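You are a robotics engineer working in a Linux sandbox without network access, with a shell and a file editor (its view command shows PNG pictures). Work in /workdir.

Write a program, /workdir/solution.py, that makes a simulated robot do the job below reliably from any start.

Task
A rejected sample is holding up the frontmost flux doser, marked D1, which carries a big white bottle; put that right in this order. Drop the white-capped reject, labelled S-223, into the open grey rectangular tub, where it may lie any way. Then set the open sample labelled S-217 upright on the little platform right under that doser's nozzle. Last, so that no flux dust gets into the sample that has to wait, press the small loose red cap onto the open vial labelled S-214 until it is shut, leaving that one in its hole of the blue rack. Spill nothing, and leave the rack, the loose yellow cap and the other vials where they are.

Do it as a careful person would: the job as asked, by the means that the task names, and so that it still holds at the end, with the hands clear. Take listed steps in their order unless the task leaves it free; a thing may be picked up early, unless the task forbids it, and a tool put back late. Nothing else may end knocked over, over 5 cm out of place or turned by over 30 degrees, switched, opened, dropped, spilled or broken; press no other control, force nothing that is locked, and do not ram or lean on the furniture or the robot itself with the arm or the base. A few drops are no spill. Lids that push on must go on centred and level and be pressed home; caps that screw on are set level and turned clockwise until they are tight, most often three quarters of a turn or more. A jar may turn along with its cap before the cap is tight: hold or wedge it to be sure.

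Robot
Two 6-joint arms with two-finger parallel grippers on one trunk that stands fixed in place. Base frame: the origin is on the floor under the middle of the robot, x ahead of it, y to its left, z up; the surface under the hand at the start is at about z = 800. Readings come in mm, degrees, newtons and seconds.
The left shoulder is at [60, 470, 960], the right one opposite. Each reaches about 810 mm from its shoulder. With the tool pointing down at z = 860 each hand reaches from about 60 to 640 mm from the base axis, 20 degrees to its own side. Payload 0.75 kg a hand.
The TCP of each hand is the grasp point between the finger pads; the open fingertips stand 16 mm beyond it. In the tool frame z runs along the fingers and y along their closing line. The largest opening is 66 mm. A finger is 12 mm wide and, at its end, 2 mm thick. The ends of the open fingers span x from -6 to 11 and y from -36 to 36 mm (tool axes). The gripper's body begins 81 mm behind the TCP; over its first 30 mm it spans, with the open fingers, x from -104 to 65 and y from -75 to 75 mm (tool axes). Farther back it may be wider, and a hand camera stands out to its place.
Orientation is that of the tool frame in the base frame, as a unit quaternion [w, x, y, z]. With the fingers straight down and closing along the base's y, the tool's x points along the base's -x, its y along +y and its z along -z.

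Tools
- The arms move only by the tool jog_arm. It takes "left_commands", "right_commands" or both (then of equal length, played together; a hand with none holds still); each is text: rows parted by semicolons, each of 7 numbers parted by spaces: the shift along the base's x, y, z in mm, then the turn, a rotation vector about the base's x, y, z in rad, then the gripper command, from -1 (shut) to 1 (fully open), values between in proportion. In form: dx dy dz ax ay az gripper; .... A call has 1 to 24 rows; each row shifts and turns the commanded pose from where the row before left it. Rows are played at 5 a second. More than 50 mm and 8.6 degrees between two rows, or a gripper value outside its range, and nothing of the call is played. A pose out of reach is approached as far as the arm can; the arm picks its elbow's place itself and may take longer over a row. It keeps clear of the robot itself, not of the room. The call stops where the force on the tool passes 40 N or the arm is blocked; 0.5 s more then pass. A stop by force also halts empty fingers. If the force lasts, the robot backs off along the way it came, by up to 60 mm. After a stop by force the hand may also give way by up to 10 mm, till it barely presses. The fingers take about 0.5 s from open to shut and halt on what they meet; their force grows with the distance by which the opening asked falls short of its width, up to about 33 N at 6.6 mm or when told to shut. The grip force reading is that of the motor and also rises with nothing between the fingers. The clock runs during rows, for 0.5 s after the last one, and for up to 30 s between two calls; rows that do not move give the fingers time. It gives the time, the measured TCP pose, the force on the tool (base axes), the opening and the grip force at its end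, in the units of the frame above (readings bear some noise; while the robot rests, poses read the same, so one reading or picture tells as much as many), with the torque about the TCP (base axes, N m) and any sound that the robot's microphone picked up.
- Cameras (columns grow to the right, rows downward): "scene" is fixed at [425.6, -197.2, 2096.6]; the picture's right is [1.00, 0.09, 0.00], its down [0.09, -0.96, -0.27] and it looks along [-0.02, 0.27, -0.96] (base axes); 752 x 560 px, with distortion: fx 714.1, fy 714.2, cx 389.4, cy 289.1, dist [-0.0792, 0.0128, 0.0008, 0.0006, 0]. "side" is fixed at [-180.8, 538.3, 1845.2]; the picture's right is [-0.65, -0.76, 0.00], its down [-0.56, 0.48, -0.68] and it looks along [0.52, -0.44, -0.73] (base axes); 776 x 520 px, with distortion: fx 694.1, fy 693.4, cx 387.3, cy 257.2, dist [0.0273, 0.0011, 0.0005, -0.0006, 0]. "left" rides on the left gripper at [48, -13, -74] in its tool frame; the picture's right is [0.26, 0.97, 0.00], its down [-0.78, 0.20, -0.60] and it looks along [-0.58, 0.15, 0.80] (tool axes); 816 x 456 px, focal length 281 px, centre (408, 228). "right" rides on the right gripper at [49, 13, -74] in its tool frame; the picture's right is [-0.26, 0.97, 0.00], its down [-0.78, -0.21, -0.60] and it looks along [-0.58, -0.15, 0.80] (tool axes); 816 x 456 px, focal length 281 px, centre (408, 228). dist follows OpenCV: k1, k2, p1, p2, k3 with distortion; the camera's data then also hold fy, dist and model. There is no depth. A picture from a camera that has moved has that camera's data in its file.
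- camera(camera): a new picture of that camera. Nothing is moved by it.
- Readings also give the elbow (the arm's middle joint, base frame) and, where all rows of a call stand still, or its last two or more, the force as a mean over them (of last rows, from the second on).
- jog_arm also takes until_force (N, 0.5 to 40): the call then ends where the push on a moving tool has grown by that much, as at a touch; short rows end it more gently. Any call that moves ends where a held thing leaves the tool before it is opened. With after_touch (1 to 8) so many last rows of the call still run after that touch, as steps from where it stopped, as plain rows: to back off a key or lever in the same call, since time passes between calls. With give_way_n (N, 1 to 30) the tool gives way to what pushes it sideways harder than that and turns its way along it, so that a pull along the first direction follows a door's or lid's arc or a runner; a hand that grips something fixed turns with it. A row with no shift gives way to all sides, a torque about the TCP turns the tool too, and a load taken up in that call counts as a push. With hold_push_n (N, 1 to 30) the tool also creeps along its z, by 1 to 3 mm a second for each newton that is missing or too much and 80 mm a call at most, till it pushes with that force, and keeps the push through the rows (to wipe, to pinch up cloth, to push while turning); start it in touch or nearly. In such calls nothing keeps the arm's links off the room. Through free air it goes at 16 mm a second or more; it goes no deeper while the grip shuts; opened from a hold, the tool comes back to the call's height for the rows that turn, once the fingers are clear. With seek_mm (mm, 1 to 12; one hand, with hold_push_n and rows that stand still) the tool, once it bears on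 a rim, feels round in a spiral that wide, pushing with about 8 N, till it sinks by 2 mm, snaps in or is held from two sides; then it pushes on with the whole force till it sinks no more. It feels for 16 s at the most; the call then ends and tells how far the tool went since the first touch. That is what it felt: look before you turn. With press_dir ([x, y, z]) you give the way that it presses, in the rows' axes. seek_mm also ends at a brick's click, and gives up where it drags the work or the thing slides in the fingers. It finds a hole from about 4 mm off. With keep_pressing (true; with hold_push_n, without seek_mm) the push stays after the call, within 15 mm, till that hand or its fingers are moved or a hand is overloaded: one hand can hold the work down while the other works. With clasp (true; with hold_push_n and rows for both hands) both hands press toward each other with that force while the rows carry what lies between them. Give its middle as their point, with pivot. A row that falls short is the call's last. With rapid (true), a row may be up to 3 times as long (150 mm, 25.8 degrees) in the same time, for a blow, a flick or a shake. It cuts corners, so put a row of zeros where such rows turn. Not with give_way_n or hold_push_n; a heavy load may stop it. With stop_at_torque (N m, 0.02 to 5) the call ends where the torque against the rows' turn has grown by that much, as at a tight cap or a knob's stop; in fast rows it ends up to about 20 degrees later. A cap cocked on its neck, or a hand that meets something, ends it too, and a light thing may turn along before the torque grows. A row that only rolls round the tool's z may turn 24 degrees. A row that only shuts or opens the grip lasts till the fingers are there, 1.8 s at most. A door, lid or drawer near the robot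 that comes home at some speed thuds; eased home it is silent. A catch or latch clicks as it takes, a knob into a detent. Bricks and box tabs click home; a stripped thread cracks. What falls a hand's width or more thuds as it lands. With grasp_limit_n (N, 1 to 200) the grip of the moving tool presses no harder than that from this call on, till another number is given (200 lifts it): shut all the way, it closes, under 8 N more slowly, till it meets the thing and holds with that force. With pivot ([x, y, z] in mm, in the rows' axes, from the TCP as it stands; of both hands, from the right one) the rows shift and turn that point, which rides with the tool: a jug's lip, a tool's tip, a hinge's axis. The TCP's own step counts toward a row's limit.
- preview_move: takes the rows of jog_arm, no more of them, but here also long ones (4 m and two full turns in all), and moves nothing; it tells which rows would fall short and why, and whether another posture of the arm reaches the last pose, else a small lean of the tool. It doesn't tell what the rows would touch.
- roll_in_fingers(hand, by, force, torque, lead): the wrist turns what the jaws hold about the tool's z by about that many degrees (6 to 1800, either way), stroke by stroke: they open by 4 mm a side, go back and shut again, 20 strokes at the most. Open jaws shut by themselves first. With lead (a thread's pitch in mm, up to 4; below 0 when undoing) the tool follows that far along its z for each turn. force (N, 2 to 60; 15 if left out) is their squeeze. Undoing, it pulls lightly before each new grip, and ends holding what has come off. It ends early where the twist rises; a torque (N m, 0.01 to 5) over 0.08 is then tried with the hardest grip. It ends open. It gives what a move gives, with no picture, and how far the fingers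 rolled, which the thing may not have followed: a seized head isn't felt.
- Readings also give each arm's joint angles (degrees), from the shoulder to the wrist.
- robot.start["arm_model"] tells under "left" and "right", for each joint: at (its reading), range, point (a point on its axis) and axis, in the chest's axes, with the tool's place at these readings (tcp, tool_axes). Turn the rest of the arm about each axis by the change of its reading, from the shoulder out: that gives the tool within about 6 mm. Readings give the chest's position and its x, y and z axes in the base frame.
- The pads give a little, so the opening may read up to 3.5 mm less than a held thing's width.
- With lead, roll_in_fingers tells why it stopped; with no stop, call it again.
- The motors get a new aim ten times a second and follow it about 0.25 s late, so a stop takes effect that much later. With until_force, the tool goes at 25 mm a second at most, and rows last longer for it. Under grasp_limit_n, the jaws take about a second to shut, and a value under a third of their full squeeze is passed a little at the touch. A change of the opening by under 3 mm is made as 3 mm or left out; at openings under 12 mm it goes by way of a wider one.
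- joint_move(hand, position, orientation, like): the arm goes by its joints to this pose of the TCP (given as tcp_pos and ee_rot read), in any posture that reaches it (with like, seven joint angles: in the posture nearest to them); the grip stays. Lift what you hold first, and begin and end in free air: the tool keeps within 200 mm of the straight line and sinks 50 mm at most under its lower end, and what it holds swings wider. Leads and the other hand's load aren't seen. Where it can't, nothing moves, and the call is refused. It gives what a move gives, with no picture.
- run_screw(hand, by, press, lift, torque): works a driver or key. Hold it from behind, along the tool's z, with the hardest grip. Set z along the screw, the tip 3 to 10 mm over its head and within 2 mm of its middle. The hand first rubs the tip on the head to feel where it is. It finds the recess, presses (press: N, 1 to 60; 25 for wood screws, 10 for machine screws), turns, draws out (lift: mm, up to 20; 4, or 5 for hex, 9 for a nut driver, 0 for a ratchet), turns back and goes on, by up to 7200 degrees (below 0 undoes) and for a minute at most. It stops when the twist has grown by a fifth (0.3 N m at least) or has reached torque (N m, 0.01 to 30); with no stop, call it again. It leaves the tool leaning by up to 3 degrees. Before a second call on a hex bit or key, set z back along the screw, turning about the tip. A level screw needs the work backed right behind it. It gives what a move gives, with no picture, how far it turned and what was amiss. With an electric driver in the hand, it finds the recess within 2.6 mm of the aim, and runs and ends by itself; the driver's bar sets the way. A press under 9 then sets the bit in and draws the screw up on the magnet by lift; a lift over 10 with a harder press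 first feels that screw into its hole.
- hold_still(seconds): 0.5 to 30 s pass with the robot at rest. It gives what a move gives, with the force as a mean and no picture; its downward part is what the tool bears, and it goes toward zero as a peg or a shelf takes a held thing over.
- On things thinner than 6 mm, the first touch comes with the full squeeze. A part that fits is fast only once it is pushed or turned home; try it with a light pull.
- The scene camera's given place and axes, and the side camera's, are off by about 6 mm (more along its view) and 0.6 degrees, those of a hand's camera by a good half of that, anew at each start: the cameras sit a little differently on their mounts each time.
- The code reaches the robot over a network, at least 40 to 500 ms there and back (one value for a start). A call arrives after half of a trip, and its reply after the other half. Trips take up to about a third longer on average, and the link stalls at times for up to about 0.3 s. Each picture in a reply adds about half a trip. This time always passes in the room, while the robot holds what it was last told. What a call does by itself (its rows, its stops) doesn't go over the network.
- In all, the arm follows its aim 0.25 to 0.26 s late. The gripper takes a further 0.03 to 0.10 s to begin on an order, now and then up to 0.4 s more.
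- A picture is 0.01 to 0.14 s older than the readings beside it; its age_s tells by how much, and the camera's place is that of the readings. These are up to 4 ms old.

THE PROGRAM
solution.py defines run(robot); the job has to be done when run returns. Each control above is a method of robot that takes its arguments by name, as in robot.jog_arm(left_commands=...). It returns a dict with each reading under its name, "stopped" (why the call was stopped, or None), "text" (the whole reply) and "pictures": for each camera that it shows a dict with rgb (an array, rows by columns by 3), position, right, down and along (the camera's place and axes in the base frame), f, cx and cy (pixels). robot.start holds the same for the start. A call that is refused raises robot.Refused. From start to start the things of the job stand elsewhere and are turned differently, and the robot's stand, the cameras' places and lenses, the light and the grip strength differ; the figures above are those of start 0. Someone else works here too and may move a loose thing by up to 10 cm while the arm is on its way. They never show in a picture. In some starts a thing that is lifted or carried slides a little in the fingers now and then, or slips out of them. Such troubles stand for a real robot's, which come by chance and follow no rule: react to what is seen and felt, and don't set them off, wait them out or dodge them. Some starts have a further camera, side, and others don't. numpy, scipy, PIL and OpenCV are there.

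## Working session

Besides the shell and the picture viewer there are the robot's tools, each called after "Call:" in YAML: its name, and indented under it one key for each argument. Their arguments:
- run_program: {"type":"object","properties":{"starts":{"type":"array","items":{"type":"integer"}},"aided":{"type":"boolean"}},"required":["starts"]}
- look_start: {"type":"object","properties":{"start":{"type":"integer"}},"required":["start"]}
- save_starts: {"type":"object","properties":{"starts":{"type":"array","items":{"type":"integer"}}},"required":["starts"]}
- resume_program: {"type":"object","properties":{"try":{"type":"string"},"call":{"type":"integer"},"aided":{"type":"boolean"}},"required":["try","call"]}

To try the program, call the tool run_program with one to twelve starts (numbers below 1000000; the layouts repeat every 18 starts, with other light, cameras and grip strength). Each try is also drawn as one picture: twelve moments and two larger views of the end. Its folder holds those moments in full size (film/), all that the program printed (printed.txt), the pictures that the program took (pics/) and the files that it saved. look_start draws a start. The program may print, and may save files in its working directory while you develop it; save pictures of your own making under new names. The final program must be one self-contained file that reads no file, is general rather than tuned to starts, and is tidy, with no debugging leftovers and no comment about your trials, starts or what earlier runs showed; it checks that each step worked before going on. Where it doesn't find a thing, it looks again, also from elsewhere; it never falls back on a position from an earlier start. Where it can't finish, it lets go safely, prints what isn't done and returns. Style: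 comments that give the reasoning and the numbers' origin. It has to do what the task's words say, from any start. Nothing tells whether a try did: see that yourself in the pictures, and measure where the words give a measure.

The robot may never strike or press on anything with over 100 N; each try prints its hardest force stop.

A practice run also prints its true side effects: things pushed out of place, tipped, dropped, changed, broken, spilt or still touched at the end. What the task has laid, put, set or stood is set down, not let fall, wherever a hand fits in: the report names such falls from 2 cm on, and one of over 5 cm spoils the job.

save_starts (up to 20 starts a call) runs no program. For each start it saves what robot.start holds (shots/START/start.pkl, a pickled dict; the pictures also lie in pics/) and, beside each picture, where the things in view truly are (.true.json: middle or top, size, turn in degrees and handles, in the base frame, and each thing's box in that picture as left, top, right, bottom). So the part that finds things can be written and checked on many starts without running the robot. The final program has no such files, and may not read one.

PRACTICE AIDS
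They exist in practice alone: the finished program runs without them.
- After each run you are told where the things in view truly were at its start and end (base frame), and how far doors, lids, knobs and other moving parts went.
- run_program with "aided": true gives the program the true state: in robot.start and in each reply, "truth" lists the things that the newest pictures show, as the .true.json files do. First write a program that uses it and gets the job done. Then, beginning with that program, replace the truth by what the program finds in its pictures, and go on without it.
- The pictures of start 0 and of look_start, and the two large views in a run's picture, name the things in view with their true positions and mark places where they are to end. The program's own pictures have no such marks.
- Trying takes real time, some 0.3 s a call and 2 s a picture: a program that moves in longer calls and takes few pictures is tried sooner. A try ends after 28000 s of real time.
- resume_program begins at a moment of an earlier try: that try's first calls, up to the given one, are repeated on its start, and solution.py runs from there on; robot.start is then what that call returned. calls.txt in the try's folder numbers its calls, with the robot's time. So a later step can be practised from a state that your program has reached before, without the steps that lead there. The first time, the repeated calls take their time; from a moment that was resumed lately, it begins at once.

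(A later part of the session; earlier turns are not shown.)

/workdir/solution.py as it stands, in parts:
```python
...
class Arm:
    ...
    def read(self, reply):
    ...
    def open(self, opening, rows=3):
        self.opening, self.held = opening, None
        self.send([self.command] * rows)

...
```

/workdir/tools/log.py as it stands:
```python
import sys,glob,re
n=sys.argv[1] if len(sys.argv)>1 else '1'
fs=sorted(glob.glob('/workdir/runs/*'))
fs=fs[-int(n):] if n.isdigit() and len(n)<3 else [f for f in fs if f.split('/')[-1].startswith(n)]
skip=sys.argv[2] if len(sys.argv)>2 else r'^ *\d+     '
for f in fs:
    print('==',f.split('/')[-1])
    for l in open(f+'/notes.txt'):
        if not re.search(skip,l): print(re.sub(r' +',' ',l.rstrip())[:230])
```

```bash
cd /workdir && sed -n 331,620p src/e_job.py
```

```text
    def remove_reject(self):
        """If the reject has slipped from the fingers, it is in the tub, on the bench or back in its cup."""
        slipped = self.reject_was_taken and not self.left.held
        if slipped and not self.look_for("S-223 in the tub"):
            return
        self.survey("the tub")
        if slipped and not self.look_for("S-223 on the bench"):
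            self.take_fallen()
        if not self.left.held:
            self.take_reject()
        self.drop_reject()
        if self.look_for("S-223 in the tub"):
            raise Again("S-223 is not seen in the tub")

    # --- step 2: S-217 ---

    def vial_grasp(self, rim, pitch, enough=25.0):
        """(clearance, poses) of the best grasp 14 mm under this rim, and of the way down to it."""
        azimuths = span(120, 5)
        plans = [[pose_of(rim + UP * (up - 14) - heading(azimuth) * 4 * (pitch < 45), azimuth, pitch) for up in (0, 25, 55)]
                 for azimuth in azimuths]
        awkward = 0.02 * np.abs(azimuths - bearing(rim - self.left.link.shoulder))
        return self.left.best(self.room, plans, ["sample", "bench"], awkward, enough, gap=56)

    def take_sample(self, plan):
        arm = self.left
        grasp, _, above = plan
        arm.open(56, 1)
        arm.travel(self.room, aimed(self.sample, grasp[3], max(grasp[4], 50), [0, 0, 90]))
        self.sight(arm, rim_outline, self.sample, 0.6, "S-217")
        arm.slide(above)
        self.sight(arm, rim_outline, self.sample, 0.4, "S-217")
        arm.way_out = [above]
        arm.slide(grasp)
        arm.settle(1.5, 4)
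        arm.grasp("S-217", at_height(self.sample, BENCH_Z), 2 * VIAL_R, VIAL_H)
        del self.room.boxes["sample"]
        self.back_out(arm)

    def fetch_sample(self):
        """Take S-217 from the side, as the doser needs. Where the tub or the panel is in the way
        of that, first move it to a free spot with a grasp from above."""
        for _ in range(3):
            self.survey("the tub", "S-217")
            free, plan = self.vial_grasp(self.sample, SIDE_PITCH, 35)
            note("side plan", free, plan[0])  # DBG
            if free > 18:
                return self.take_sample(plan)
            free, plan = max((self.vial_grasp(self.sample, pitch) for pitch in (90, 75, 60)), key=lambda g: min(g[0], 15))
            note("steep plan", free, plan[0])  # DBG
            if free < 0:
                break
            self.take_sample(plan)
            self.gauge(self.left, self.look(self.left), rim_outline, [(12, 10)], 0.8)
            self.set_down(self.left, lambda spot: self.vial_grasp(spot + UP * VIAL_H, SIDE_PITCH, 45)[0] > 40)
        raise Stuck("there is no room to take S-217")

    def seat_sample(self):
        """The vial has to pass between the cup's edge and the nozzle, with 6 mm to spare above and
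        below, and then down into a bore that is 3 mm wider on each side."""
        arm, held, seat = self.left, self.left.held, self.machine.origin + UP * SEAT_Z
        azimuth = self.doser_azimuth(48, held.pitch)

        def over_seat(height, back=0.0):
            return held.upright(seat + UP * height - heading(azimuth) * back, azimuth)

        def foot_from_seat():
            self.gauge(arm, self.fix_on_doser(0.25, needed=False), rim_outline, [(8, 5), (22, 25)], 0.7)
            note("  miss", arm.in_room(held.foot) - seat, truly(arm, "sample vial", seat))  # DBG
            return arm.in_room(held.foot) - seat

        arm.travel(self.room, over_seat(21, 70))
        self.fix_on_doser(0.35, extra=15)
        for _ in range(8):
            arm.slide(over_seat(21, 45), 8)
            arm.way_out = []
            if abs(foot_from_seat()[2] - 21) > 4:
                continue
            if not 10 < held.pitch < 31:  # beyond that the hand meets the barrel, or the arm the mixer
                self.set_down(arm)
                raise Again("S-217 has turned in the fingers")
            arm.way_out = [over_seat(21, 45), over_seat(21)]
            # Stopping just short lets the joints go on in the same direction, which keeps them exact.
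            arm.slide(over_seat(21, 1.5), 8)
            if np.hypot(*foot_from_seat()[:2]) > 4.5:
                continue
            arm.follow(np.r_[between(arm.here, over_seat(17), 1.5, 1), eased(over_seat(17), over_seat(-4), 4)], touch=True)
            if foot_from_seat()[2] < 5:
                break
            arm.slide(over_seat(20), 6)  # it stands on the cup's edge
        else:
            raise Again("S-217 does not go into the cup")
        arm.relax()
        arm.open(50, 4)
        self.sample_is_set = True
        arm.way_out = [shifted(arm.here, UP * 4 - heading(azimuth) * 55)]
        self.back_out(arm)
        return self.fix_on_doser(0.3)

    def set_sample(self):
        if self.sample_is_set:
            picture = self.view_doser()
        else:
            if not self.left.held:
                self.fetch_sample()
            picture = self.seat_sample()
        if not self.stands_in_cup(picture, rim_outline, VIAL_H, 0.65):
            raise Again("S-217 is not seen under the nozzle")

    # --- step 3: the cap ---

    def take_cap(self):
        arm = self.right
        options = grid(np.arange(-60, 91, 5), [CAP_PITCH, 78, 90])
        plans = [[aimed(at_height(self.cap, BENCH_Z + up), azimuth, pitch, FINGERTIP) for up in (2, 22, 70)] for azimuth, pitch in options]
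        awkward = np.abs(options[:, 0] - bearing(self.cap - arm.link.shoulder)) * 0.05 + (options[:, 1] - CAP_PITCH) * 2
        free, (grasp, hover, view) = arm.best(self.room, plans, ["bench"], awkward, gap=56)
        note("cap plan", free, grasp)  # DBG
        if free < -5:
            raise Stuck("there is no room to take the red cap")
        arm.open(56, 1)
        arm.travel(self.room, view)
        self.sight(arm, cap_outline, self.cap, 0.7, "the red cap")
        arm.slide(hover)
        self.sight(arm, cap_outline, self.cap, 0.7, "the red cap")
        arm.way_out = [view]
        arm.slide(shifted(grasp, UP * 5), 6)
        arm.settle(1.2)
        # The cap is only 8 mm high, so the fingertips go down onto the bench. Then the push is
        # taken off them, so that they can slide shut.
        arm.slide(shifted(grasp, -UP * 4), 4, touch=True)
        arm.send([arm.q + 0.3 * arm.resting(arm.q) + 0.7 * arm.lag(arm.q, np.array([1, 0, 0, 1, 0, 1])) * [0, 1, 1, 0, 1, 0]] * 2)
        self.sight(arm, cap_outline, self.cap, 0.7, "the red cap")
        arm.grasp("the red cap", at_height(self.cap, BENCH_Z), 2 * CAP_R, CAP_H)
        note("  cap in hand", arm.held.top, "F", arm.force)  # DBG
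        self.back_out(arm)

    def rack_azimuth(self, pitch):
        """Diagonally to the rack's rows the fingers pass between the neighbouring vials."""
        options = self.machine.yaw + np.array([45, 35, 55, 25, 0, -45, 90])
        plans = [[aimed(self.waiting + UP * up, azimuth, pitch, FINGERTIP) for up in (55, -5)] for azimuth in options]
        free, plan = self.right.best(self.room, plans, ["rack"], np.arange(len(options)) * 2, gap=46)
        note("rack plan", free, plan[1])  # DBG
        if free < 5:
            raise Stuck("S-214 is out of reach")
        return plan[0, 3]

    def fix_on_rack(self):
        """One rim could be taken for its neighbour, 42 mm on, but the pattern of them all cannot."""
        arm = self.right
        arm.travel(self.room, aimed(self.waiting + UP * 85, self.rack_azimuth(CAP_PITCH), CAP_PITCH, FINGERTIP))
        self.sight(arm, lambda eye: rims_outline(eye, self.rims - self.waiting), self.waiting, 0.6, "the rack", extra=20)

    def lay_cap_on(self):
        """Let the cap go just over the rim. From up to 2.5 mm off it drops into place by itself."""
        arm, held, rim = self.right, self.right.held, self.waiting
        azimuth = self.rack_azimuth(held.pitch)

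        def over_rim(height):
            return held.upright(rim + UP * height, azimuth)

        arm.travel(self.room, over_rim(45))
        self.sight(arm, rim_outline, rim, 0.6, "S-214")
        arm.way_out = [arm.pose]
        arm.slide(over_rim(25), 6)
        picture = self.sight(arm, rim_outline, rim, 0.4, "S-214")
        self.gauge(arm, picture, cap_outline, [(6, 10), (12, 25)], 0.7)
        note("  cap gauge", truly(arm, "vial cap", rim))  # DBG
        # The way down ends short of a push, which would drag the vial about in its hole.
        aim = np.zeros(3)
        for _ in range(5):
            arm.slide(shifted(over_rim(7), aim), 6)
            arm.settle(0.8, 4, tries=4)
            note(" settled", truly(arm, "vial cap", rim), truly(arm, "sample vial", rim))  # DBG
            arm.slide(shifted(over_rim(0), aim), 3, touch=True)
            miss = arm.in_room(held.foot) - rim
            note(" down", miss, truly(arm, "vial cap", rim), truly(arm, "sample vial", rim))  # DBG
            if np.hypot(miss[0], miss[1]) < 1.2 and miss[2] < 2:
                break
            aim -= 0.7 * miss
        arm.open(44, 4)
        self.cap_is_on = True
        arm.slide(over_rim(25))

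    def see_cap_on(self):
        """(whether it lies level and centred, the middle of its top) of the cap on S-214."""
        expected = self.waiting + UP * (CAP_LID + 0.5)
        picture = self.look(self.right)
        share, top = locate(picture, cap_outline, expected, 6)
        note("  cap lies", share, top - expected, truly(self.right, "vial cap", expected))  # DBG
        if share > 0.78 and apart(top, expected) < 3.5 and abs(top[2] - expected[2]) < 2.5:
            return True, top
        caps = [cap for cap, size in picture.blobs("red", 0.28, expected[2]) if size > 25 and apart(cap, expected) < 15]
        if not caps:
            self.cap_is_on = self.right.snapped = False
            raise Again("the cap has not stayed on S-214")
        return False, caps[0]

    def press_cap(self):
        """Press the cap's middle with the shut fingertips; it snaps home at about 22 N."""
        arm, rim = self.right, self.waiting
        azimuth, pitch = arm.pose[3:]

        def over(point, place=FINGER_EDGE):
            return aimed(point, azimuth, pitch, place)

        for most in (30, 36, 36, None):
            level, top = self.see_cap_on()
            arm.way_out = [over(rim + UP * 55)]
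            if arm.snapped:
                return
            if not level:  # pressing would push it into the vial's mouth, so take it off to lay it anew
                arm.open(50)
                arm.slide(over(at_height(top, rim[2] - 3), FINGERTIP), 4)
                arm.grasp("the red cap", top - UP * CAP_H, 2 * CAP_R, CAP_H)
                self.cap_is_on = False
                raise Again("the cap lies askew")
            if most:
                arm.open(0)
                arm.slide(over(top + UP * 5), 6)
                arm.settle(1.2, 4, tries=4)
                arm.slide(over(top - UP * 3), 3, touch=True)
                arm.press(FINGER_EDGE, most)
                arm.slide(over(rim + UP * 28))
                arm.open(50)
        raise Stuck("the cap does not snap on")

    def shut_waiting(self):
        arm = self.right
        if arm.held:
            self.survey("S-214")
        else:
            self.survey("S-214", "the red cap")
            arm.open(56, 1)
            self.fix_on_rack()
            if not self.cap_is_on:
                self.take_cap()
        if arm.held:
            self.lay_cap_on()
        else:
            arm.slide(aimed(self.waiting + UP * 28, *arm.pose[3:], FINGER_EDGE))
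        self.press_cap()

    # --- the whole ---

    def attempt(self, step):
        for _ in range(ATTEMPTS):
            try:
                return step()
            except Again as trouble:
                reason = str(trouble)
                note("AGAIN", reason, self.left.gap, self.right.gap)  # DBG
        raise Stuck(reason)

    def withdraw(self, arm):
        """Stand down what the hand still holds, and take it out of the way."""
        if arm.held:
            self.set_down(arm)
        self.park(arm)


def run(robot):
    job = Job(robot)
    job.left.anchor()
    job.right.anchor()
    steps = [("drop S-223 into the tub", job.remove_reject), ("set S-217 under D1's nozzle", job.set_sample),
             ("shut S-214 with the red cap", job.shut_waiting)]
    try:
        while steps:
            job.attempt(steps[0][1])
            del steps[0]
        print("Done.")
    except (Stuck, robot.Refused) as trouble:
        print("Stopped: %s. Not done: %s." % (trouble, "; ".join(name for name, _ in steps)))
    for arm in (job.left, job.right):
        try:
            job.attempt(lambda: job.withdraw(arm))
        except (Stuck, robot.Refused) as trouble:
            print("The %s arm stays where it is: %s." % (arm.hand, trouble))
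```

```bash
cd /workdir && cat src/c_find.py; cat src/z_debug.py src/z_probe.py
```

```text
# ---------------------------------------------------------------------------
# Finding the things
# ---------------------------------------------------------------------------
# The machine's own frame has its origin on the floor under D1's nozzle, x away from the
# operator, y to the left. Its fixed parts were measured by triangulation from many views.
# Marks on the control panel: (colour, x, y, z, diameter).
PANEL_MARKS = [("yellow", -96.5, -389.8, 851.0, 59.0), ("red", -96.2, -389.8, 878.0, 38.0),
               ("red", -97.7, -108.9, 856.0, 36.0), ("green", -177.2, -297.3, 856.6, 21.0),
               ("blue", -177.3, -345.6, 856.8, 21.0)]
# Boxes round the fixed parts: (x0, x1, y0, y1, bottom, top).
FIXED_BOXES = {
    "panel": (-222, -56, -428, -70, 800, 853),
    "reset box": (-222, -150, -72, -15, 800, 853),
    "knobs": (-205, -72, -412, -22, 800, 884),
    "mixer foot": (-262, -160, 45, 175, 800, 811),
    "mixer column": (-262, -182, 66, 160, 800, 1100),
    "mixer plate": (-267, -178, 55, 170, 1090, 1108),
    "mixer head": (-272, -192, 69, 150, 1108, 1260),
    "mixer clamp": (-285, -192, 125, 235, 1108, 1290),
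    "dust hood": (-275, -178, 80, 470, 1290, 1700),
    "jars": (-176, -116, -825, -680, 800, 866),
    "doser column": (30, 190, 40, 130, 800, 1500),
    "platform": (-29, 25, -28, 75, 975, 1012),
    "barrel": (-22, 22, -22, 22, 1132, 1235),  # it is round: three boxes make up its section
    "barrel front": (-29, 29, -12, 12, 1132, 1235),
    "barrel side": (-12, 12, -29, 29, 1132, 1235),
    "doser block": (-38, 38, -38, 60, 1232, 1300),
    "bottle": (-75, 75, -75, 75, 1300, 1650),
    "second doser": (75, 160, -40, 75, 975, 1650),
    "hood": (-70, 1200, -1500, 600, 1480, 1900),
}
# The hand has to pass these by a few millimetres; the pitch of its grasp sees to that.
DOSER_PARTS = ("platform", "barrel", "barrel front", "barrel side", "doser block", "bottle")


class Machine:
    """Where the machine stands in the robot's frame."""

    def __init__(self, origin, yaw):
        self.origin, self.yaw = at_height(origin, 0), yaw
        self.turn = about(2, np.radians(yaw))

    def to_world(self, points):
        return np.asarray(points, float) @ self.turn.T + self.origin

    def to_own(self, points):
        return (np.asarray(points, float) - self.origin) @ self.turn

    def free_bench(self, places, margin):
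        """Which places lie on the bench in front of or beside the panel and the mixer."""
        x, y, _ = self.to_own(places).T
        free = (x > -520) & (x < -40) & (y > -850) & (y < 150)
        for x0, x1, y0, y1, bottom, _ in FIXED_BOXES.values():
            if bottom == BENCH_Z:
                free &= (x < x0 - margin) | (x > x1 + margin) | (y < y0 - margin) | (y > y1 + margin)
        return free

    def bench_places(self, step, height, margin):
        """A grid of places at this height over the free bench."""
        places = self.to_world(grid(np.arange(-520, -40, step), np.arange(-850, 150, step), [BENCH_Z + height]))
        return places[self.free_bench(places, margin)]

    def adopt(self, picture):
        """Correct a camera's place by the panel, if it shows, so that all cameras agree."""
        seen = find_machine(picture)
        if seen:
            picture.pos = self.to_world(seen.to_own(picture.pos))
            picture.axes = self.turn @ seen.turn.T @ picture.axes
        return picture


def find_machine(picture):
    """Lay the pattern of the panel's coloured marks over the picture's coloured patches."""
    seen = [[p for p, d in picture.blobs(colour, 0.28, z) if 0.7 * size < d < 1.35 * size]
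            for colour, _, _, z, size in PANEL_MARKS]
    model = np.array([complex(x, y) for _, x, y, _, _ in PANEL_MARKS])
    marks = [(k, complex(p[0], p[1])) for k, patches in enumerate(seen) for p in patches]
    best = []
    for i, a in marks:
        for j, b in marks:
            wanted = model[j] - model[i]
            if i >= j or abs(wanted) < 80 or abs(abs(b - a) - abs(wanted)) > 8:
                continue
            turn = np.exp(1j * np.angle((b - a) / wanted))
            agree = {k: p for k, p in marks if abs(a + (model[k] - model[i]) * turn - p) < 8}
            if len(agree) > len(best) and turn.real > 0:
                best = list(agree.items())
    if len(best) < 4:
        return None
    own, found = model[[k for k, _ in best]], np.array([p for _, p in best])
    yaw = np.angle(np.vdot(own - own.mean(), found - found.mean()))
    origin = found.mean() - own.mean() * np.exp(1j * yaw)
    return Machine((origin.real, origin.imag), float(np.degrees(yaw)))


def far_rim_outline(n=32):
    """From afar an open vial's rim shows as a thin bright ring."""
    return Outline(full=0.3).arc(VIAL_R - 0.2, 0, n, RIDGE)


def rim_outline(eye):
    """From near by it is a white band, 1.35 mm wide and 2.3 mm high. The origin is the middle of its top."""
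    return Outline(full=0.25).band(14.85, 16.2, -2.3, 0, 36, eye)


def far_tub_outline(yaw):
    """From afar the tub's rim is a thin line that is lighter than the tub's inside."""
    outline = Outline(full=0.2)
    for side in range(4):
        out, along = heading(yaw + 90 * side), heading(yaw + 90 * side + 90)
        far, half = (TUB_L / 2, TUB_W / 2)[::1 if side % 2 == 0 else -1]
        outline.line(out * (far - 1.2) - along * (half - 6), out * (far - 1.2) + along * (half - 6), out, 9, RIDGE)
    return outline


def tub_outline(eye, yaw):
    """From near by: the rim's inner edge, where the shade begins, and the silhouette. The wall is 3 mm thick."""
    outline = Outline(full=0.2)
    for side in range(4):
        out, along = heading(yaw + 90 * side), heading(yaw + 90 * side + 90)
        far, half = (TUB_L / 2, TUB_W / 2)[::1 if side % 2 == 0 else -1]
        end = along * (half - 7)
        outline.line(out * (far - 3) - end, out * (far - 3) + end, -out, 9)
        edge = out * far - UP * TUB_H * (eye @ out > far)
        outline.line(edge - end, edge + end, out, 7, EITHER)
    return outline


def tub_shade(picture, middle, yaw):
    """(expected, seen) brightness, from the rim's, of points in the opening of a tub that stood here.
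    The deeper the wall that shows at a point, the darker it is; the floor is darkest."""
    turn, half = about(2, np.radians(yaw)), np.array([TUB_L, TUB_W]) / 2 - 3
    points = grid(*(np.linspace(4 - h, h - 4, 10) for h in half), [0])
    rays = points - (picture.pos - middle) @ turn
    slopes = rays[:, :2] / -rays[:, 2:]
    depth = np.minimum(((np.sign(slopes) * half - points[:, :2]) / slopes).min(1), TUB_H)
    rim = picture.sample("grey", picture.project(middle + far_tub_outline(yaw).points))
    grey = picture.sample("grey", picture.project(middle + points @ turn.T))
    return np.r_[-1.2 * np.sqrt(depth / TUB_H), 0 * rim], np.r_[grey, rim] - np.median(rim)


def tub_likeness(picture, middle, yaw, filled):
    """How well the shade fits (-1 to 1). Unlike the rim's edges it does not depend on what lies behind."""
    expected, seen = tub_shade(picture, middle, yaw)
    use = np.argsort(seen - expected)[:int(len(seen) * (0.75 if filled else 1))]  # a vial inside is brighter
    return float(np.nan_to_num(np.corrcoef(expected[use], seen[use])[0, 1]))


def tub_is_filled(picture, middle, yaw):
    """Whether something light shows deep in the tub. The reject fills a sixth or more of the dark part."""
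    expected, seen = tub_shade(picture, middle, yaw)
    lighter = (seen - expected)[expected < -0.7]
    return len(lighter) > 15 and np.mean(lighter > np.percentile(lighter, 15) + 0.75) > 0.05


def find_tub(picture, places, filled):
    """(score, middle of the opening, yaw) of the tub among these places at its rim's height."""
    # Its inside is in deep shade: try the rim only where something dark shows in the opening.
    shade = picture.sample("grey", picture.project(places[:, None] + grid(span(20, 20), span(20, 20), [0])))
    places = places[np.sort(shade, axis=1)[:, 1] < np.nanmedian(shade) - 0.3]
    if len(places) == 0:
        return 0.0, None, 0.0
    width = max(1.6, 3.5 / picture.mm_per_pixel(places.mean(0)))

    def candidates(near, yaws, count):
        return [((rim + 2 * tub_likeness(picture, place, yaw, filled)) / 3, place, float(yaw)) for yaw in yaws
                for rim, place in peaks(near, far_tub_outline(yaw).scores(picture, near, width), 30, count)]

    coarse = sorted(candidates(places, range(0, 180, 5), 4), key=lambda fit: -fit[0])[:4]
    return max((fit for _, place, yaw in coarse for fit in
                candidates(place + grid(span(3, 1), span(3, 1), [0]), yaw + span(3, 1.5), 1)), key=lambda fit: fit[0])


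def find_rims(picture, places, count):
    """(score, middle) of the likeliest rims of open vials among these places."""
    width = max(1.8, 2.5 / picture.mm_per_pixel(places.mean(0)))
    found = []
    for _, place in peaks(places, far_rim_outline(16).scores(picture, places, width), 15, 3 * count):
        near = place + grid(span(2, 0.5), span(2, 0.5), [0])
        found.append(peaks(near, far_rim_outline().scores(picture, near, width), 1, 1)[0])
    return sorted(found, key=lambda f: -f[0])[:count]


def find_rack(picture, machine):
    """(middle of its top, yaw of its long side) of the blue patch on the bench that has the rack's
    size, or None. One end of it may lie outside the picture."""
    mask = (picture.layers["blue"] > 0.22).astype(np.uint8)
    for contour in cv2.findContours(mask, cv2.RETR_EXTERNAL, cv2.CHAIN_APPROX_SIMPLE)[0]:
        if cv2.contourArea(contour) < 500:
            continue
        top = picture.on_plane(contour, BENCH_Z + RACK_H)
        middle, (length, width), yaw = cv2.minAreaRect(top[:, :2].astype(np.float32))
        middle = at_height(middle, BENCH_Z + RACK_H)
        if abs(length - RACK_W) < abs(width - RACK_W):
            length, width, yaw = width, length, yaw + 90
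        cut = ((contour[:, 0] == 0) | (contour[:, 0] == np.array(mask.shape[::-1]) - 1)).any(1)
        if cut.any() and RACK_PITCH < length < RACK_L:
            middle += heading(yaw) * np.sign((top[cut].mean(0) - middle) @ heading(yaw)) * (RACK_L - length) / 2
            length = RACK_L
        # Seen at a slant, its sides add to the patch.
        if -10 < length - RACK_L < 35 and -10 < width - RACK_W < 35 and machine.free_bench(middle[None], 20)[0]:
            return middle, yaw
    return None


def rack_holes(yaw):
    """The holes' middles, from the rack's."""
    return grid([-1.5, -0.5, 0.5, 1.5], [-0.5, 0.5], [0]) * RACK_PITCH @ about(2, np.radians(yaw)).T


def rims_outline(eye, middles):
    """Several rims at once, with their middles at these places from the origin."""
    outline = Outline(full=0.25)
    for middle in middles:
        ring = rim_outline(eye - middle)
        outline.add(ring.points + middle, ring.along, ring.out, STEP)
    return outline


def cap_outline(eye, colour="red"):
    """A cap's silhouette, from the middle of its top."""
    return Outline(colour, full=0.3).drum(CAP_R, -CAP_H, 0, 48, eye)


def find_caps(picture, colour, z):
    """The middles of the small round caps of this colour whose tops are at this height, the clearest first."""
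    found = []
    for middle, size in picture.blobs(colour, 0.28, z):
        # Blur makes a bright patch on a dark ground look some 6 mm wider.
        if abs(size - 2 * CAP_R - 6) < 8:
            near = middle + grid(span(4, 0.5), span(4, 0.5), [0])
            scores = cap_outline(picture.pos - middle, colour).scores(picture, near, 2.5)
            found.append((scores.max(), near[scores > scores.max() - 0.02].mean(0)))
    return [middle for score, middle in sorted(found, key=lambda f: -f[0]) if score > 0.7]


def white_cap_outline(eye, top=0.0):
    """The reject's cap seen from the side, from the middle of its top (or from that far under it)."""
    near = bearing(eye)
    outline = Outline(full=0.25).flanks(CAP_R, top - CAP_H + 1.5, top - 1, 4, eye)
    return outline.arc(CAP_R, top, 14, STEP, near, 65, UP).arc(CAP_R, top - CAP_H, 14, STEP, near, 55, -UP)


def fallen_outline(eye, turn):
    """The reject's cap and glass, from the middle of the cap's top, turned from upright."""
    eye = turn.T @ eye
    return Outline(full=0.4).drum(CAP_R, -CAP_H, 0, 36, eye).flanks(VIAL_R, -VIAL_H, -15, 4, eye, EITHER).turned(turn)


def find_fallen(picture, earlier, is_free):
    """(middle of the cap's top, turn) of the reject, standing or lying at a free place of the bench, or None.
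    Other white things fit nearly as well, but they are also in the earlier picture."""
    lying = [(CAP_R, about(2, np.radians(yaw)) @ about(1, np.pi / 2)) for yaw in range(0, 360, 10)]
    best, found = 0.7, None
    for height, turn in [(VIAL_H + CAP_LID, np.eye(3))] + lying:
        for middle, size in picture.blobs("white", 0.6, BENCH_Z + height):
            if 12 < size < 55 and is_free(middle):
                near = middle + grid(span(21, 1.5), span(21, 1.5), [0])
                now, before = (fallen_outline(p.pos - middle, turn).scores(p, near) for p in (picture, earlier))
                if now.max() > max(best, before.max() + 0.25):
                    best, found = now.max(), (near[now.argmax()], turn)
    return found


def doser_outline(eye, with_reject=False):
    """The doser's round parts about its axis, as a hand camera sees them from beside the cup.

    The cup is 48 mm wide and has a 36.6 mm bore; two chamfers meet in a ridge on top.
    """
    near = bearing(eye)
    outline = white_cap_outline(eye, SEAT_Z + VIAL_H + CAP_LID) if with_reject else Outline(full=0.25)
    outline.flanks(24.1, SEAT_Z - 3, CUP_TOP - 5, 10, eye)
    for side in (-1, 1):
        outline.arc(21.2, CUP_TOP, 5, STEP, near + side * 125, 10)
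    if eye[2] - CUP_TOP > 0.17 * np.hypot(eye[0], eye[1]):  # only from there on the shady bore shows
        outline.arc(21.2, CUP_TOP, 12, STEP, near, 45, heading(near + 180))
        outline.arc(18.3, CUP_TOP - 2.2, 22, STEP, near + 180, 85, -UP)
    outline.flanks(5.7, NOZZLE_TIP + 2, NOZZLE_TIP + 21, 8, eye, EITHER).arc(5.7, NOZZLE_TIP, 5, STEP, near, 50, -UP)
    return outline.flanks(30, 1142, 1177, 6, eye, EITHER).arc(30, 1135.4, 12, STEP, near, 65, -UP)


def finger_outline(gap):
    """The edges of both fingertips that the hand's own camera sees, in tool axes."""
    outline = Outline(full=0.2)
    for side in (-1, 1):
        for a, b, out, n in (((8.4, 3.8, 15), (14, 15, -12), (1, 0, 0), 12), ((6.9, 0, 16), (-0.1, 0, 16), (0, 0, 1), 6),
                             ((-1.6, 0, 14), (-15.9, 4, -25), (-1, 0, 0), 14)):
            outline.line(*((x, side * (gap / 2 + y), z) for x, y, z in (a, b)), out, n, EITHER)
    return outline


import pickle, sys
np.set_printoptions(precision=1, suppress=True, linewidth=220)
_n = [0, 0.0, {}, 0]
def note(*a):
    with open('notes.txt', 'a') as f:
        print("%3.0f" % _n[1], *[("%.2f" % x) if isinstance(x, float) else x for x in a], file=f)
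def keep(p, arm=None, yaw=None):
    _n[0] += 1
    f = sys._getframe(1); names = []
    while f and len(names) < 8:
        names.append(f.f_code.co_name); f = f.f_back
    tag = [n for n in names if n not in ('look', 'fix_on_doser', 'views', 'sight', 'foot_from_seat')][0]
    d = dict(jpg=cv2.imencode('.png', p.rgb)[1], position=p.pos, right=p.axes[:, 0], down=p.axes[:, 1], along=p.axes[:, 2], f=p.focal[0], fy=p.focal[1], cx=p.centre[0], cy=p.centre[1], dist=p.dist, yaw=yaw)
    if arm is not None: d.update(tcp=arm.tcp, axes=arm.axes, gap=arm.gap, errors=arm.errors, q=arm.q, held=arm.held and (arm.held.foot, arm.held.axis), hand=arm.hand, pose=arm.pose, truth=arm.reply.get('truth'))
    pickle.dump(d, open('k%03d_%s.pkl' % (_n[0], tag), 'wb'))
    note('  picture', _n[0], tag)
def truly(arm, name, near):
    T = [t for t in arm.reply.get('truth') or [] if t['name'] == name]
    if T:
        t = min(T, key=lambda t: apart(t['centre'], near))
        return name, t['centre'], t['tilt']
    return ''
def trace(arm, reply):
    _n[1] = reply['time_s']; _n[3] += 1
    for l in reply['text'].splitlines():
        if 'heard' in l: note('  !!', l)
    for t in reply.get('truth') or []:
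        if t['name'] in ('reject tub', 'small vial rack', 'rejected sample vial'):
            old = _n[2].get(t['name'])
            if old is not None and np.linalg.norm(np.subtract(old, t['centre'])) > 3 and not (t['name'][:8] == 'rejected' and arm.opening == 0): note('  truth moved', t['name'], old, t['centre'], t['tilt'])
            _n[2][t['name']] = t['centre']


import os
_run = run
def run(robot):
    n = int(os.getcwd().rsplit('start', 1)[1].split('_')[0].split('/')[0]) if 'start' in os.getcwd() else None
    note('cwd', os.getcwd())
    kind = (n // 1800) % 100
    once = set()
    def first(k):
        if k in once: return False
        once.add(k); return True
    def before(cls, name, fn):
        old = getattr(cls, name)
        def new(self, *a, **k):
            fn(self, *a, **k); return old(self, *a, **k)
        setattr(cls, name, new)
    def after(cls, name, fn):
        old = getattr(cls, name)
        def new(self, *a, **k):
            r = old(self, *a, **k); fn(self, *a, **k); return r
        setattr(cls, name, new)
    def slip(arm):
        note('PROBE slip', arm.held.name)
        o = arm.opening; arm.opening = 50; arm.send([arm.command] * 4); arm.opening = o; arm.send([arm.command] * 3); arm.anchor(); arm.check_hold(); raise Again('stopped')
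    if kind in (1, 2):
        d = 60 if kind == 1 else 17
        def moved(j, *needed):
            if needed == ("the tub",) and first(1): j.tub = j.tub + heading(200) * d; note('PROBE tub')
            if "S-217" in needed and first(2): j.sample = j.sample + heading(160) * d; j.room.put("sample", j.sample, 0, 31, 31, 862); note('PROBE sample')
            if "the red cap" in needed and first(3): j.cap = j.cap + heading(170) * d; note('PROBE cap')
            elif "S-214" in needed and first(4): j.waiting = j.waiting + heading(100) * d; j.rims = j.rims + heading(100) * d; note('PROBE rack')
        after(Job, 'survey', moved)
    if kind == 3:
        def blind(self, camera="scene"):
            d = dict(robot.camera(camera=camera)["pictures"][camera]); d['rgb'] = d['rgb'] * 0 + 60
            return Picture(d)
        Job.fixed_view = blind
        robot.start["pictures"]["scene"]["rgb"] = robot.start["pictures"]["scene"]["rgb"] * 0 + 60
    if kind == 4:
        def f(arm, *a, **k):
            if arm.held and arm.held.name == "S-223" and 1040 < arm.tcp[2] and first(1): slip(arm)
            if arm.held and arm.held.name == "the red cap" and arm.tcp[2] > 850 and first(2): slip(arm)
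        before(Arm, 'follow', f)
        def g(j):
            j.left.held.foot = j.left.held.foot + j.left.held.axis * 9; note('PROBE slide')
        before(Job, 'seat_sample', g)
    if kind == 5:
        def f(j):
            if first(1): slip(j.left)
        before(Job, 'drop_reject', f)
    if kind == 6:
        def f(j, arm, o, place, least, name, *a, **k):
            if name == "the tub" and first(1): slip(j.left)
        before(Job, 'sight', f)
    if kind in (7, 8, 9):
        old = Arm.follow
        def follow(arm, poses, touch=False):
            if arm.held and arm.held.name == "S-223" and len(poses) > 12 and first(1):
                old(arm, poses[:int(len(poses) * {7: .3, 8: .5, 9: .65}[kind])]); arm.q = arm.q
                note('PROBE at', arm.here); slip(arm)
            if kind == 7 and arm.held and arm.held.name == "S-217" and first(2):
                old(arm, between(arm.here, shifted(arm.here, UP * 12), 4, 4)); slip(arm)
            if kind == 8 and arm.held and arm.held.name == "the red cap" and first(2):
                old(arm, between(arm.here, shifted(arm.here, UP * 18), 4, 4)); slip(arm)
            return old(arm, poses, touch)
        Arm.follow = follow
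    _run(robot)
```

```bash
cd /workdir && cat src/b_see.py; cat tools/sh.sh tools/dev.py tools/build.py
```

```text
# ---------------------------------------------------------------------------
# Pictures, and outlines that are fitted to them
# ---------------------------------------------------------------------------
class Picture:
    def __init__(self, data):
        self.rgb = np.asarray(data["rgb"])
        self.pos = np.array(data["position"], float)
        u, _, v = np.linalg.svd(np.c_[data["right"], data["down"], data["along"]])
        self.axes = u @ v
        self.focal = np.array([data["f"], data.get("fy", data["f"])], float)
        self.centre = np.array([data["cx"], data["cy"]], float)
        self.dist = np.array(data.get("dist", np.zeros(5)), float)
        soft = cv2.GaussianBlur(self.rgb.astype(np.float32), (0, 0), 0.7)
        r, g, b = np.moveaxis(soft, 2, 0)
        # Logarithms and ratios do not change with the exposure. The added
        # constants keep the grain of nearly black parts from looking like edges.
        self.layers = {
            "grey": np.log(soft.mean(2) + 25),
            "white": np.log((soft.min(2) + 25) / (np.median(soft) + 25)),
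            "red": (r - np.maximum(g, b)) / (r + 30),
            "green": (g - np.maximum(r, b)) / (g + 30),
            "blue": (b - np.maximum(r, g)) / (b + 30),
            "yellow": (np.minimum(r, g) - b) / (np.maximum(r, g) + 30),
        }

    def project(self, points):
        c = (np.asarray(points) - self.pos) @ self.axes
        xy = c[..., :2] / np.maximum(c[..., 2:], 1.0)
        if self.dist.any():
            k1, k2, p1, p2, k3 = self.dist
            x, y = np.clip(xy[..., 0], -1.2, 1.2), np.clip(xy[..., 1], -1.2, 1.2)
            rr = x * x + y * y
            k = 1 + rr * (k1 + rr * (k2 + rr * k3))
            xy = np.stack([x * k + 2 * p1 * x * y + p2 * (rr + 2 * x * x),
                           y * k + 2 * p2 * x * y + p1 * (rr + 2 * y * y)], -1)
        return xy * self.focal + self.centre

    def rays(self, pixels):
        xy = (np.asarray(pixels, float).reshape(-1, 1, 2) - self.centre) / self.focal
        xy = cv2.undistortPoints(xy, np.eye(3), self.dist)[:, 0]
        return np.c_[xy, np.ones(len(xy))] @ self.axes.T

    def on_plane(self, pixels, z):
        rays = self.rays(pixels)
        return self.pos + rays * ((z - self.pos[2]) / np.minimum(rays[:, 2:], -1e-3))

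    def mm_per_pixel(self, point):
        return float(np.linalg.norm(point - self.pos) / self.focal[0])

    def sample(self, layer, pixels):
        """Values of a layer at these pixels; NaN outside the picture."""
        flat = np.asarray(pixels, np.float32).reshape(-1, 2)
        n = len(flat)
        flat = np.pad(flat, ((0, -n % 1024), (0, 0))).reshape(-1, 1024, 2)  # remap limits a side's length
        out = cv2.remap(self.layers[layer], flat, None, cv2.INTER_LINEAR, borderValue=np.nan)
        return out.ravel()[:n].reshape(np.shape(pixels)[:-1])

    def blobs(self, layer, least, z):
        """(middle, diameter) of each patch of a colour, taken to lie level at height z."""
        mask = (self.layers[layer] > least).astype(np.uint8)
        found = []
        for contour in cv2.findContours(mask, cv2.RETR_EXTERNAL, cv2.CHAIN_APPROX_NONE)[0]:
            if len(contour) < 10:
                continue
            hull = self.on_plane(cv2.convexHull(contour), z)
            m = cv2.moments(hull[:, :2].astype(np.float32))
            if m["m00"] > 20:
                middle = np.array([m["m10"] / m["m00"], m["m01"] / m["m00"], z])
                found.append((middle, 2 * np.sqrt(m["m00"] / np.pi) + self.mm_per_pixel(middle)))
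        return found

    def true_turn(self, bench_yaw):
        """The turn that takes the camera's axes as read to its true ones, or None.

        Nearly all straight edges of the machine run along the bench's three axes, so
        the plane through the camera and such an edge contains one of those axes.
        """
        grey = np.sqrt(cv2.cvtColor(self.rgb, cv2.COLOR_RGB2GRAY) / 255.0)
        lines = cv2.createLineSegmentDetector().detect((grey * 255).astype(np.uint8))[0]
        if lines is None:
            return None
        lines = lines[:, 0]
        length = np.linalg.norm(lines[:, 2:] - lines[:, :2], axis=1)
        lines, length = lines[length > 18], length[length > 18]
        if len(lines) < 20:
            return None
        bench = about(2, np.radians(bench_yaw))
        normals = np.cross(self.rays(lines[:, :2]), self.rays(lines[:, 2:])) @ bench
        normals /= np.linalg.norm(normals, axis=1, keepdims=True)
        noise = np.hypot(0.45 / length, 0.002)  # half a pixel over the edge's length
        steps = np.radians(span(7.5, 1.25))
        turns = Rotation.from_rotvec(grid(steps, steps, steps)).as_matrix()
        misfit = np.abs(turns @ normals.T).min(1)
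        votes = np.exp(-0.5 * (misfit / np.hypot(noise, 0.012)) ** 2) @ np.minimum(length, 80)
        turn = turns[votes.argmax()]
        for slack in (0.012, 0.008, 0.004, 0.002, 0, 0):
            n = normals @ turn.T
            axis = np.abs(n).argmin(1)
            error, slope = n[np.arange(len(n)), axis], np.cross(n, np.eye(3)[axis])
            sigma = np.hypot(noise, slack)
            weighted = slope.T / (sigma * (1 + (error / sigma / 1.5) ** 2)) ** 2
            information = weighted @ slope + np.eye(3) * 400
            turn = Rotation.from_rotvec(-np.linalg.solve(information, weighted @ error)).as_matrix() @ turn
        if np.sqrt(np.diag(np.linalg.inv(information))).max() > np.radians(0.6):
            return None
        return bench @ turn @ bench.T


# Kinds of edge: brighter inside than outside, a thin bright line, or a step either way.
STEP, RIDGE, EITHER = 0, 1, 2


class Outline:
    """Points on a thing's edges, from its origin, each with the direction out of the thing."""

    def __init__(self, layer="grey", full=0.25):
        self.layer, self.full = layer, full  # full: the contrast of a clear edge
        self.points, self.along, self.out = np.zeros((3, 0, 3))
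        self.kind, self.turn = np.zeros(0, int), np.eye(3)

    def add(self, points, along, out, kind):
        self.points = np.r_[self.points, points]
        self.along = np.r_[self.along, np.broadcast_to(along, points.shape)]
        self.out = np.r_[self.out, np.broadcast_to(out, points.shape)]
        self.kind = np.r_[self.kind, np.full(len(points), kind)]
        return self

    def line(self, a, b, out, n, kind=STEP):
        a, b = np.array(a, float), np.array(b, float)
        points = a + (b - a) * (np.arange(n)[:, None] + 0.5) / n
        return self.add(points, (b - a) / np.linalg.norm(b - a), out, kind)

    def arc(self, radius, z, n, kind=STEP, middle=0.0, half=180.0, out=None):
        angles = middle + half * ((np.arange(n) + 0.5) * 2 / n - 1)
        radial = heading(angles)
        return self.add(radial * radius + UP * z, heading(angles + 90), radial if out is None else out, kind)

    def flanks(self, radius, z0, z1, n, eye, kind=STEP):
        """Both sides of an upright cylinder as seen from eye (given from the origin)."""
        half = np.degrees(np.arccos(min(radius / max(np.hypot(eye[0], eye[1]), 1e-6), 1)))
        for out in heading(bearing(eye) + np.array([-half, half])):
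            self.line(out * radius + UP * z0, out * radius + UP * z1, out, n, kind)
        return self

    def drum(self, radius, z0, z1, n, eye):
        """The silhouette of an upright cylinder: the far edge of the end that shows, the near edge of the other."""
        level = max(np.hypot(eye[0], eye[1]), radius)
        half, up = np.degrees(np.arccos(radius / level)), UP if eye[2] > z0 else -UP
        far, near = (z1, z0) if eye[2] > z0 else (z0, z1)
        steep = abs(eye[2]) > 0.5 * level
        self.arc(radius, far, round(n * (1 - half / 180)), STEP, bearing(eye) + 180, 180 - half, None if steep else up)
        return self.arc(radius, near, round(n * half / 180), STEP, bearing(eye), half, None if steep else -up)

    def band(self, r0, r1, z0, z1, n, eye):
        """Both edges of a ring of that section: at each point, the two corners that stand out."""
        angles = np.arange(n) * 360 / n
        radial = heading(angles)
        middle = radial * (r0 + r1) / 2 + UP * (z0 + z1) / 2
        view = middle - eye
        outward, upward = -view[:, 2:], (view * radial).sum(1, keepdims=True)
        corner = radial * np.sign(outward) * (r1 - r0) / 2 + UP * np.sign(upward) * (z1 - z0) / 2
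        out = (radial * outward + UP * upward) / np.hypot(outward, upward)
        # Seen nearly edge-on, the ring closes up and only its silhouette is left.
        for side in (-1, 1) if abs(eye[2]) > 0.14 * np.linalg.norm(eye) else (np.sign(outward),):
            self.add(middle + side * corner, heading(angles + 90), side * out, STEP)
        return self

    def turned(self, turn):
        self.points, self.along, self.out = (v @ turn.T for v in (self.points, self.along, self.out))
        self.turn = turn @ self.turn
        return self

    def pixels(self, picture, place):
        """The points in the picture, and the unit normals there that point outward."""
        points = self.points + place
        uv = picture.project(points)
        tangent = picture.project(points + self.along * 0.2) - uv
        normal = tangent[:, ::-1] * [1, -1]
        normal /= np.linalg.norm(normal, axis=1, keepdims=True) + 1e-12
        outward = ((picture.project(points + self.out * 0.2) - uv) * normal).sum(1, keepdims=True)
        return uv, np.where(outward < 0, -normal, normal)

    def response(self, picture, uv, normal, width):
        """Edge contrast at the pixels uv (..., points, 2), sampled width pixels to each side."""
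        inner = picture.sample(self.layer, uv - normal * width)
        outer = picture.sample(self.layer, uv + normal * width)
        value = np.where(self.kind == EITHER, np.abs(inner - outer), inner - outer)
        if (self.kind == RIDGE).any():
            ridge = 2 * picture.sample(self.layer, uv) - inner - outer - np.abs(inner - outer) / 2
            value = np.where(self.kind == RIDGE, ridge, value)
        return np.nan_to_num(value) / self.full

    def scores(self, picture, places, width=1.8):
        """For each place, the share of the outline that the picture shows there."""
        normal = self.pixels(picture, places.mean(0))[1]
        parts = []
        for chunk in np.array_split(places, len(places) // 4000 + 1):
            uv = picture.project(chunk[:, None] + self.points)
            parts.append(np.clip(self.response(picture, uv, normal, width), -0.5, 1).mean(1))
        return np.concatenate(parts)

    def refine(self, picture, place, free=np.eye(3), spins=(), reach=(4, 3, 2, 1.5), width=1.5):
        """Shift the outline along the free directions, and turn it about the spins, onto the
        nearest edges. Returns the share of its points that then lie on an edge, and its place."""
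        place, spins = np.array(place, float), np.radians(np.reshape(spins, (-1, 3)))
        for pixels in reach:
            uv, normal = self.pixels(picture, place)
            offsets = span(pixels, 0.25)
            value = self.response(picture, uv + offsets[:, None, None] * normal, normal, width)
            best = (value * (1 - 0.3 * (offsets[:, None] / pixels) ** 2)).argmax(0)
            near = np.abs(offsets[:, None] - offsets[best]) <= 0.75
            best = np.where(near, value, -np.inf).argmax(0)
            error, strength = offsets[best], np.clip(value[best, np.arange(len(best))], 0, 1)
            moves = [*free, *(np.cross(spin, self.points) for spin in spins)]  # of 1 mm or 1 degree
            slope = np.stack([((picture.project(self.points + place + d) - uv) * normal).sum(1) for d in moves], 1)
            step = np.zeros(len(moves))
            for scale in (pixels, pixels / 2, 0.8, 0.6):
                weighted = slope.T * strength / (1 + ((error - slope @ step) / scale) ** 2) ** 2
                step = np.linalg.solve(weighted @ slope + np.eye(len(moves)) * 0.02, weighted @ error)
            place += step[:len(free)] @ free
            self.turned(Rotation.from_rotvec(step[len(free):] @ spins).as_matrix())
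        return float(np.mean(strength * (np.abs(error - slope @ step) < 1.2))), place


def peaks(places, scores, spacing, count):
    """The best places that lie at least spacing apart, as (score, place)."""
    found, scores = [], scores.copy()
    for _ in range(count):
        k = scores.argmax()
        found.append((float(scores[k]), places[k]))
        scores[np.linalg.norm(places[:, :2] - places[k, :2], axis=1) < spacing] = -1
    return found


def locate(picture, outline_from, guess, reach, rise=None):
    """(share of the outline seen, origin) of a thing within reach of the guess, and within
    rise of its height. outline_from(eye) gives its outline as seen from there."""
    outline = outline_from(picture.pos - guess)
    view = guess + outline.points.mean(0) - picture.pos
    distance = np.linalg.norm(view)
    across = heading(bearing(view) + 90)
    frame = np.array([view / distance, across, np.cross(view / distance, across)])
    step = max(2 * distance / picture.focal[0], reach / 40)
    shifts = grid(span(reach, min(0.02 * distance, reach)), span(reach, step), span(reach, step)) @ frame
    places = guess + shifts[np.abs(shifts[:, 2]) <= (rise or reach)]
    fits = []
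    for _, place in peaks(places, outline.scores(picture, places), 0.02 * distance, 4):
        for _ in range(2):
            share, place = outline_from(picture.pos - place).refine(picture, place)
        fits.append((share, place))
    return max(fits, key=lambda fit: fit[0])


def locate_leaning(picture, outline_from, guess, reach, expected, axis, lean):
    """Like locate, for a thing that may be turned from the expected turn about that axis, by up
    to `lean` degrees. Also returns the turn that takes it from upright to how it is."""
    def leaning(turn):
        return lambda eye: outline_from(turn.T @ eye).turned(turn)

    fits = []
    for turn in Rotation.from_rotvec(np.radians(span(lean, 5))[:, None] * axis).as_matrix() @ expected:
        share, place = locate(picture, leaning(turn), guess, reach)
        for _ in range(2):
            outline = leaning(turn)(picture.pos - place)
            share, place = outline.refine(picture, place, spins=axis)
            turn = outline.turn
        fits.append((share, place, turn))
    return max(fits, key=lambda fit: fit[0])
python3 /workdir/tools/log.py "$1" "${2:-turn|fix|fing|trim|picture|follow|  press}" | sed "s/'vial cap', //g; s/'sample vial', //g; s/'rejected sample vial', //g; s/'reject tub', //g; s/\.0,/,/g; s/\.0\]/]/g" | cut -c1-${3:-150}
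import sys,time,glob,pickle,os; sys.path.insert(0,'/workdir/tools'); sys.path.insert(0,'/workdir')
from common import *
from solution import *
def kept(f):
    d=pickle.load(open(f,'rb')); d['rgb']=cv2.imdecode(d['jpg'],1); return Picture(d),d
def shown(p,gamma=.7): return ((p.rgb[...,::-1]/255.)**gamma*255).astype(np.uint8).copy()
def draw(p,items,k=1,box=None,gamma=.7):
    im=shown(p,gamma); x0=y0=0
    if box: x0,y0,x1,y1=box; im=im[y0:y1,x0:x1]
    im=cv2.resize(im,None,fx=k,fy=k,interpolation=cv2.INTER_CUBIC)
    for j,pts in enumerate(items):
        for u in p.project(pts).reshape(-1,2):
            c=((u-[x0,y0]+.5)*k-.5)
            if np.abs(c).max()<5000: cv2.circle(im,tuple((c*16).astype(int)),16,[(0,0,255),(255,0,255),(0,255,255),(255,128,0)][j%4],-1,cv2.LINE_AA,4)
    return im
def last(n=1): return sorted(glob.glob('/workdir/runs/*'))[-n]
import glob,sys,re
final='final' in sys.argv
fs=sorted(glob.glob('/workdir/src/[a-y]_*.py'))+([] if final else sorted(glob.glob('/workdir/src/z_*.py')))
t=''.join(open(f).read() for f in fs)
if final: t=''.join(l for l in t.splitlines(True) if '# DBG' not in l)
open('/workdir/solution.py','w').write(t)
```

```bash
cd /workdir && mv src/z_probe.py /tmp/w/z_probe.py && python3 tools/build.py final && python3 -c "import ast;ast.parse(open('solution.py').read())" && ls -d runs/03* && ls runs/03[01]*/k*fallen* ; cat /tmp/w/t9.py; cat tools/common.py
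```

```text
runs/030_start10813
runs/030_start1804
runs/030_start3610
runs/030_start5414
runs/030_start7215
runs/030_start9016
runs/031_start10813
runs/031_start12603
runs/031_start14409
runs/031_start16211
runs/031_start7215
runs/031_start9016
runs/031_start14409/k016_take_fallen.pkl
runs/031_start14409/k027_take_fallen.pkl
runs/031_start14409/k038_take_fallen.pkl
runs/031_start14409/k049_take_fallen.pkl
runs/031_start14409/k050_take_fallen.pkl
runs/031_start14409/k061_take_fallen.pkl
runs/031_start14409/k062_take_fallen.pkl
runs/031_start16211/k016_take_fallen.pkl
runs/031_start16211/k027_take_fallen.pkl
runs/031_start16211/k028_take_fallen.pkl
runs/031_start7215/k017_take_fallen.pkl
runs/031_start7215/k029_take_fallen.pkl
runs/031_start7215/k041_take_fallen.pkl
runs/031_start7215/k053_take_fallen.pkl
runs/031_start7215/k065_take_fallen.pkl
exec(open('/workdir/tools/evalscene.py').read())
import re
def stats(p,tub,yaw):
    e,s=tub_shade(p,tub,yaw); m=e<-0.7; l=(s-e)[m]; use=l>np.percentile(l,15)+.75
    return '%d %.2f top %.2f'%(m.sum(),use.mean(),np.percentile(s[m],95))
for r in sorted(glob.glob('/workdir/runs/02[79]_*'))+['/workdir/runs/030_start5414','/workdir/runs/031_start16211']:
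    F=sorted(glob.glob(r+'/k*')); N=open(r+'/notes.txt').readlines()
    i=[i for i,l in enumerate(N) if ' low ' in l]
    if not i: continue
    k=None
    for l in N[i[-1]:]:
        if 'picture' in l: k=int(l.split()[2])
        if 'survey' in l and 'S-223' not in l: break
    m=re.search(r"\] tub \[([^\]]*)\] (\S+)",l); p,d=kept(F[k-1]); tub=np.array(m.group(1).split(),float)
    if 'tcp' in d: j=Job(Fake(0)); j.spot_machine(kept(F[4 if '5414' in r else 0])[0]); j.reject_was_taken=True; j.machine.adopt(p); j.spot_tub(p); print('hand',stats(p,j.tub,j.tub_yaw),end=' | ')
    else: print(r[-5:],stats(p,tub,float(m.group(2))),end=' | ')
F=sorted(glob.glob('/workdir/runs/031_start12603/k*'))
p,d=kept(F[35]); j=Job(Fake(0)); j.spot_machine(kept(F[0])[0]); j.machine.adopt(p); j.reject_was_taken=True; j.spot_tub(p); print('FALSE',stats(p,j.tub,j.tub_yaw))
import sys, cv2, numpy as np, pickle, json, glob
from scipy.spatial.transform import Rotation as Rot
sys.path.insert(0,'/workdir/tools')
from mont import mont
from crop import proj, truth, crop
np.set_printoptions(precision=1,suppress=True,linewidth=180)
def start(s): return pickle.load(open(f'/workdir/shots/{s}/start.pkl','rb'))
def D(s): return np.array([t for t in truth(s) if t['name']=='first doser stand'][0]['top'])*[1,1,0]
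def ray(p,uv):
    uv=np.atleast_2d(np.array(uv,float))
    K=np.array([[p['f'],0,p['cx']],[0,p.get('fy',p['f']),p['cy']],[0,0,1]])
    n=cv2.undistortPoints(uv[:,None],K,np.array(p.get('dist',np.zeros(5)),float))[:,0]
    return n[:,:1]*np.array(p['right'])+n[:,1:]*np.array(p['down'])+np.array(p['along'])
def onz(p,uv,z):
    r=ray(p,uv); o=np.array(p['position']); return o+r*((z-o[2])/r[:,2:])
def ortho(p,z,x0,x1,y0,y1,res=1.0):
    xs=np.arange(x1,x0,-res);ys=np.arange(y1,y0,-res)
    Y,X=np.meshgrid(ys,xs)
    uv=proj(p,np.c_[X.ravel(),Y.ravel(),np.full(X.size,z)]).astype(np.float32).reshape(X.shape+(2,))
    return cv2.remap(p['rgb'],uv[...,0],uv[...,1],cv2.INTER_CUBIC)
```

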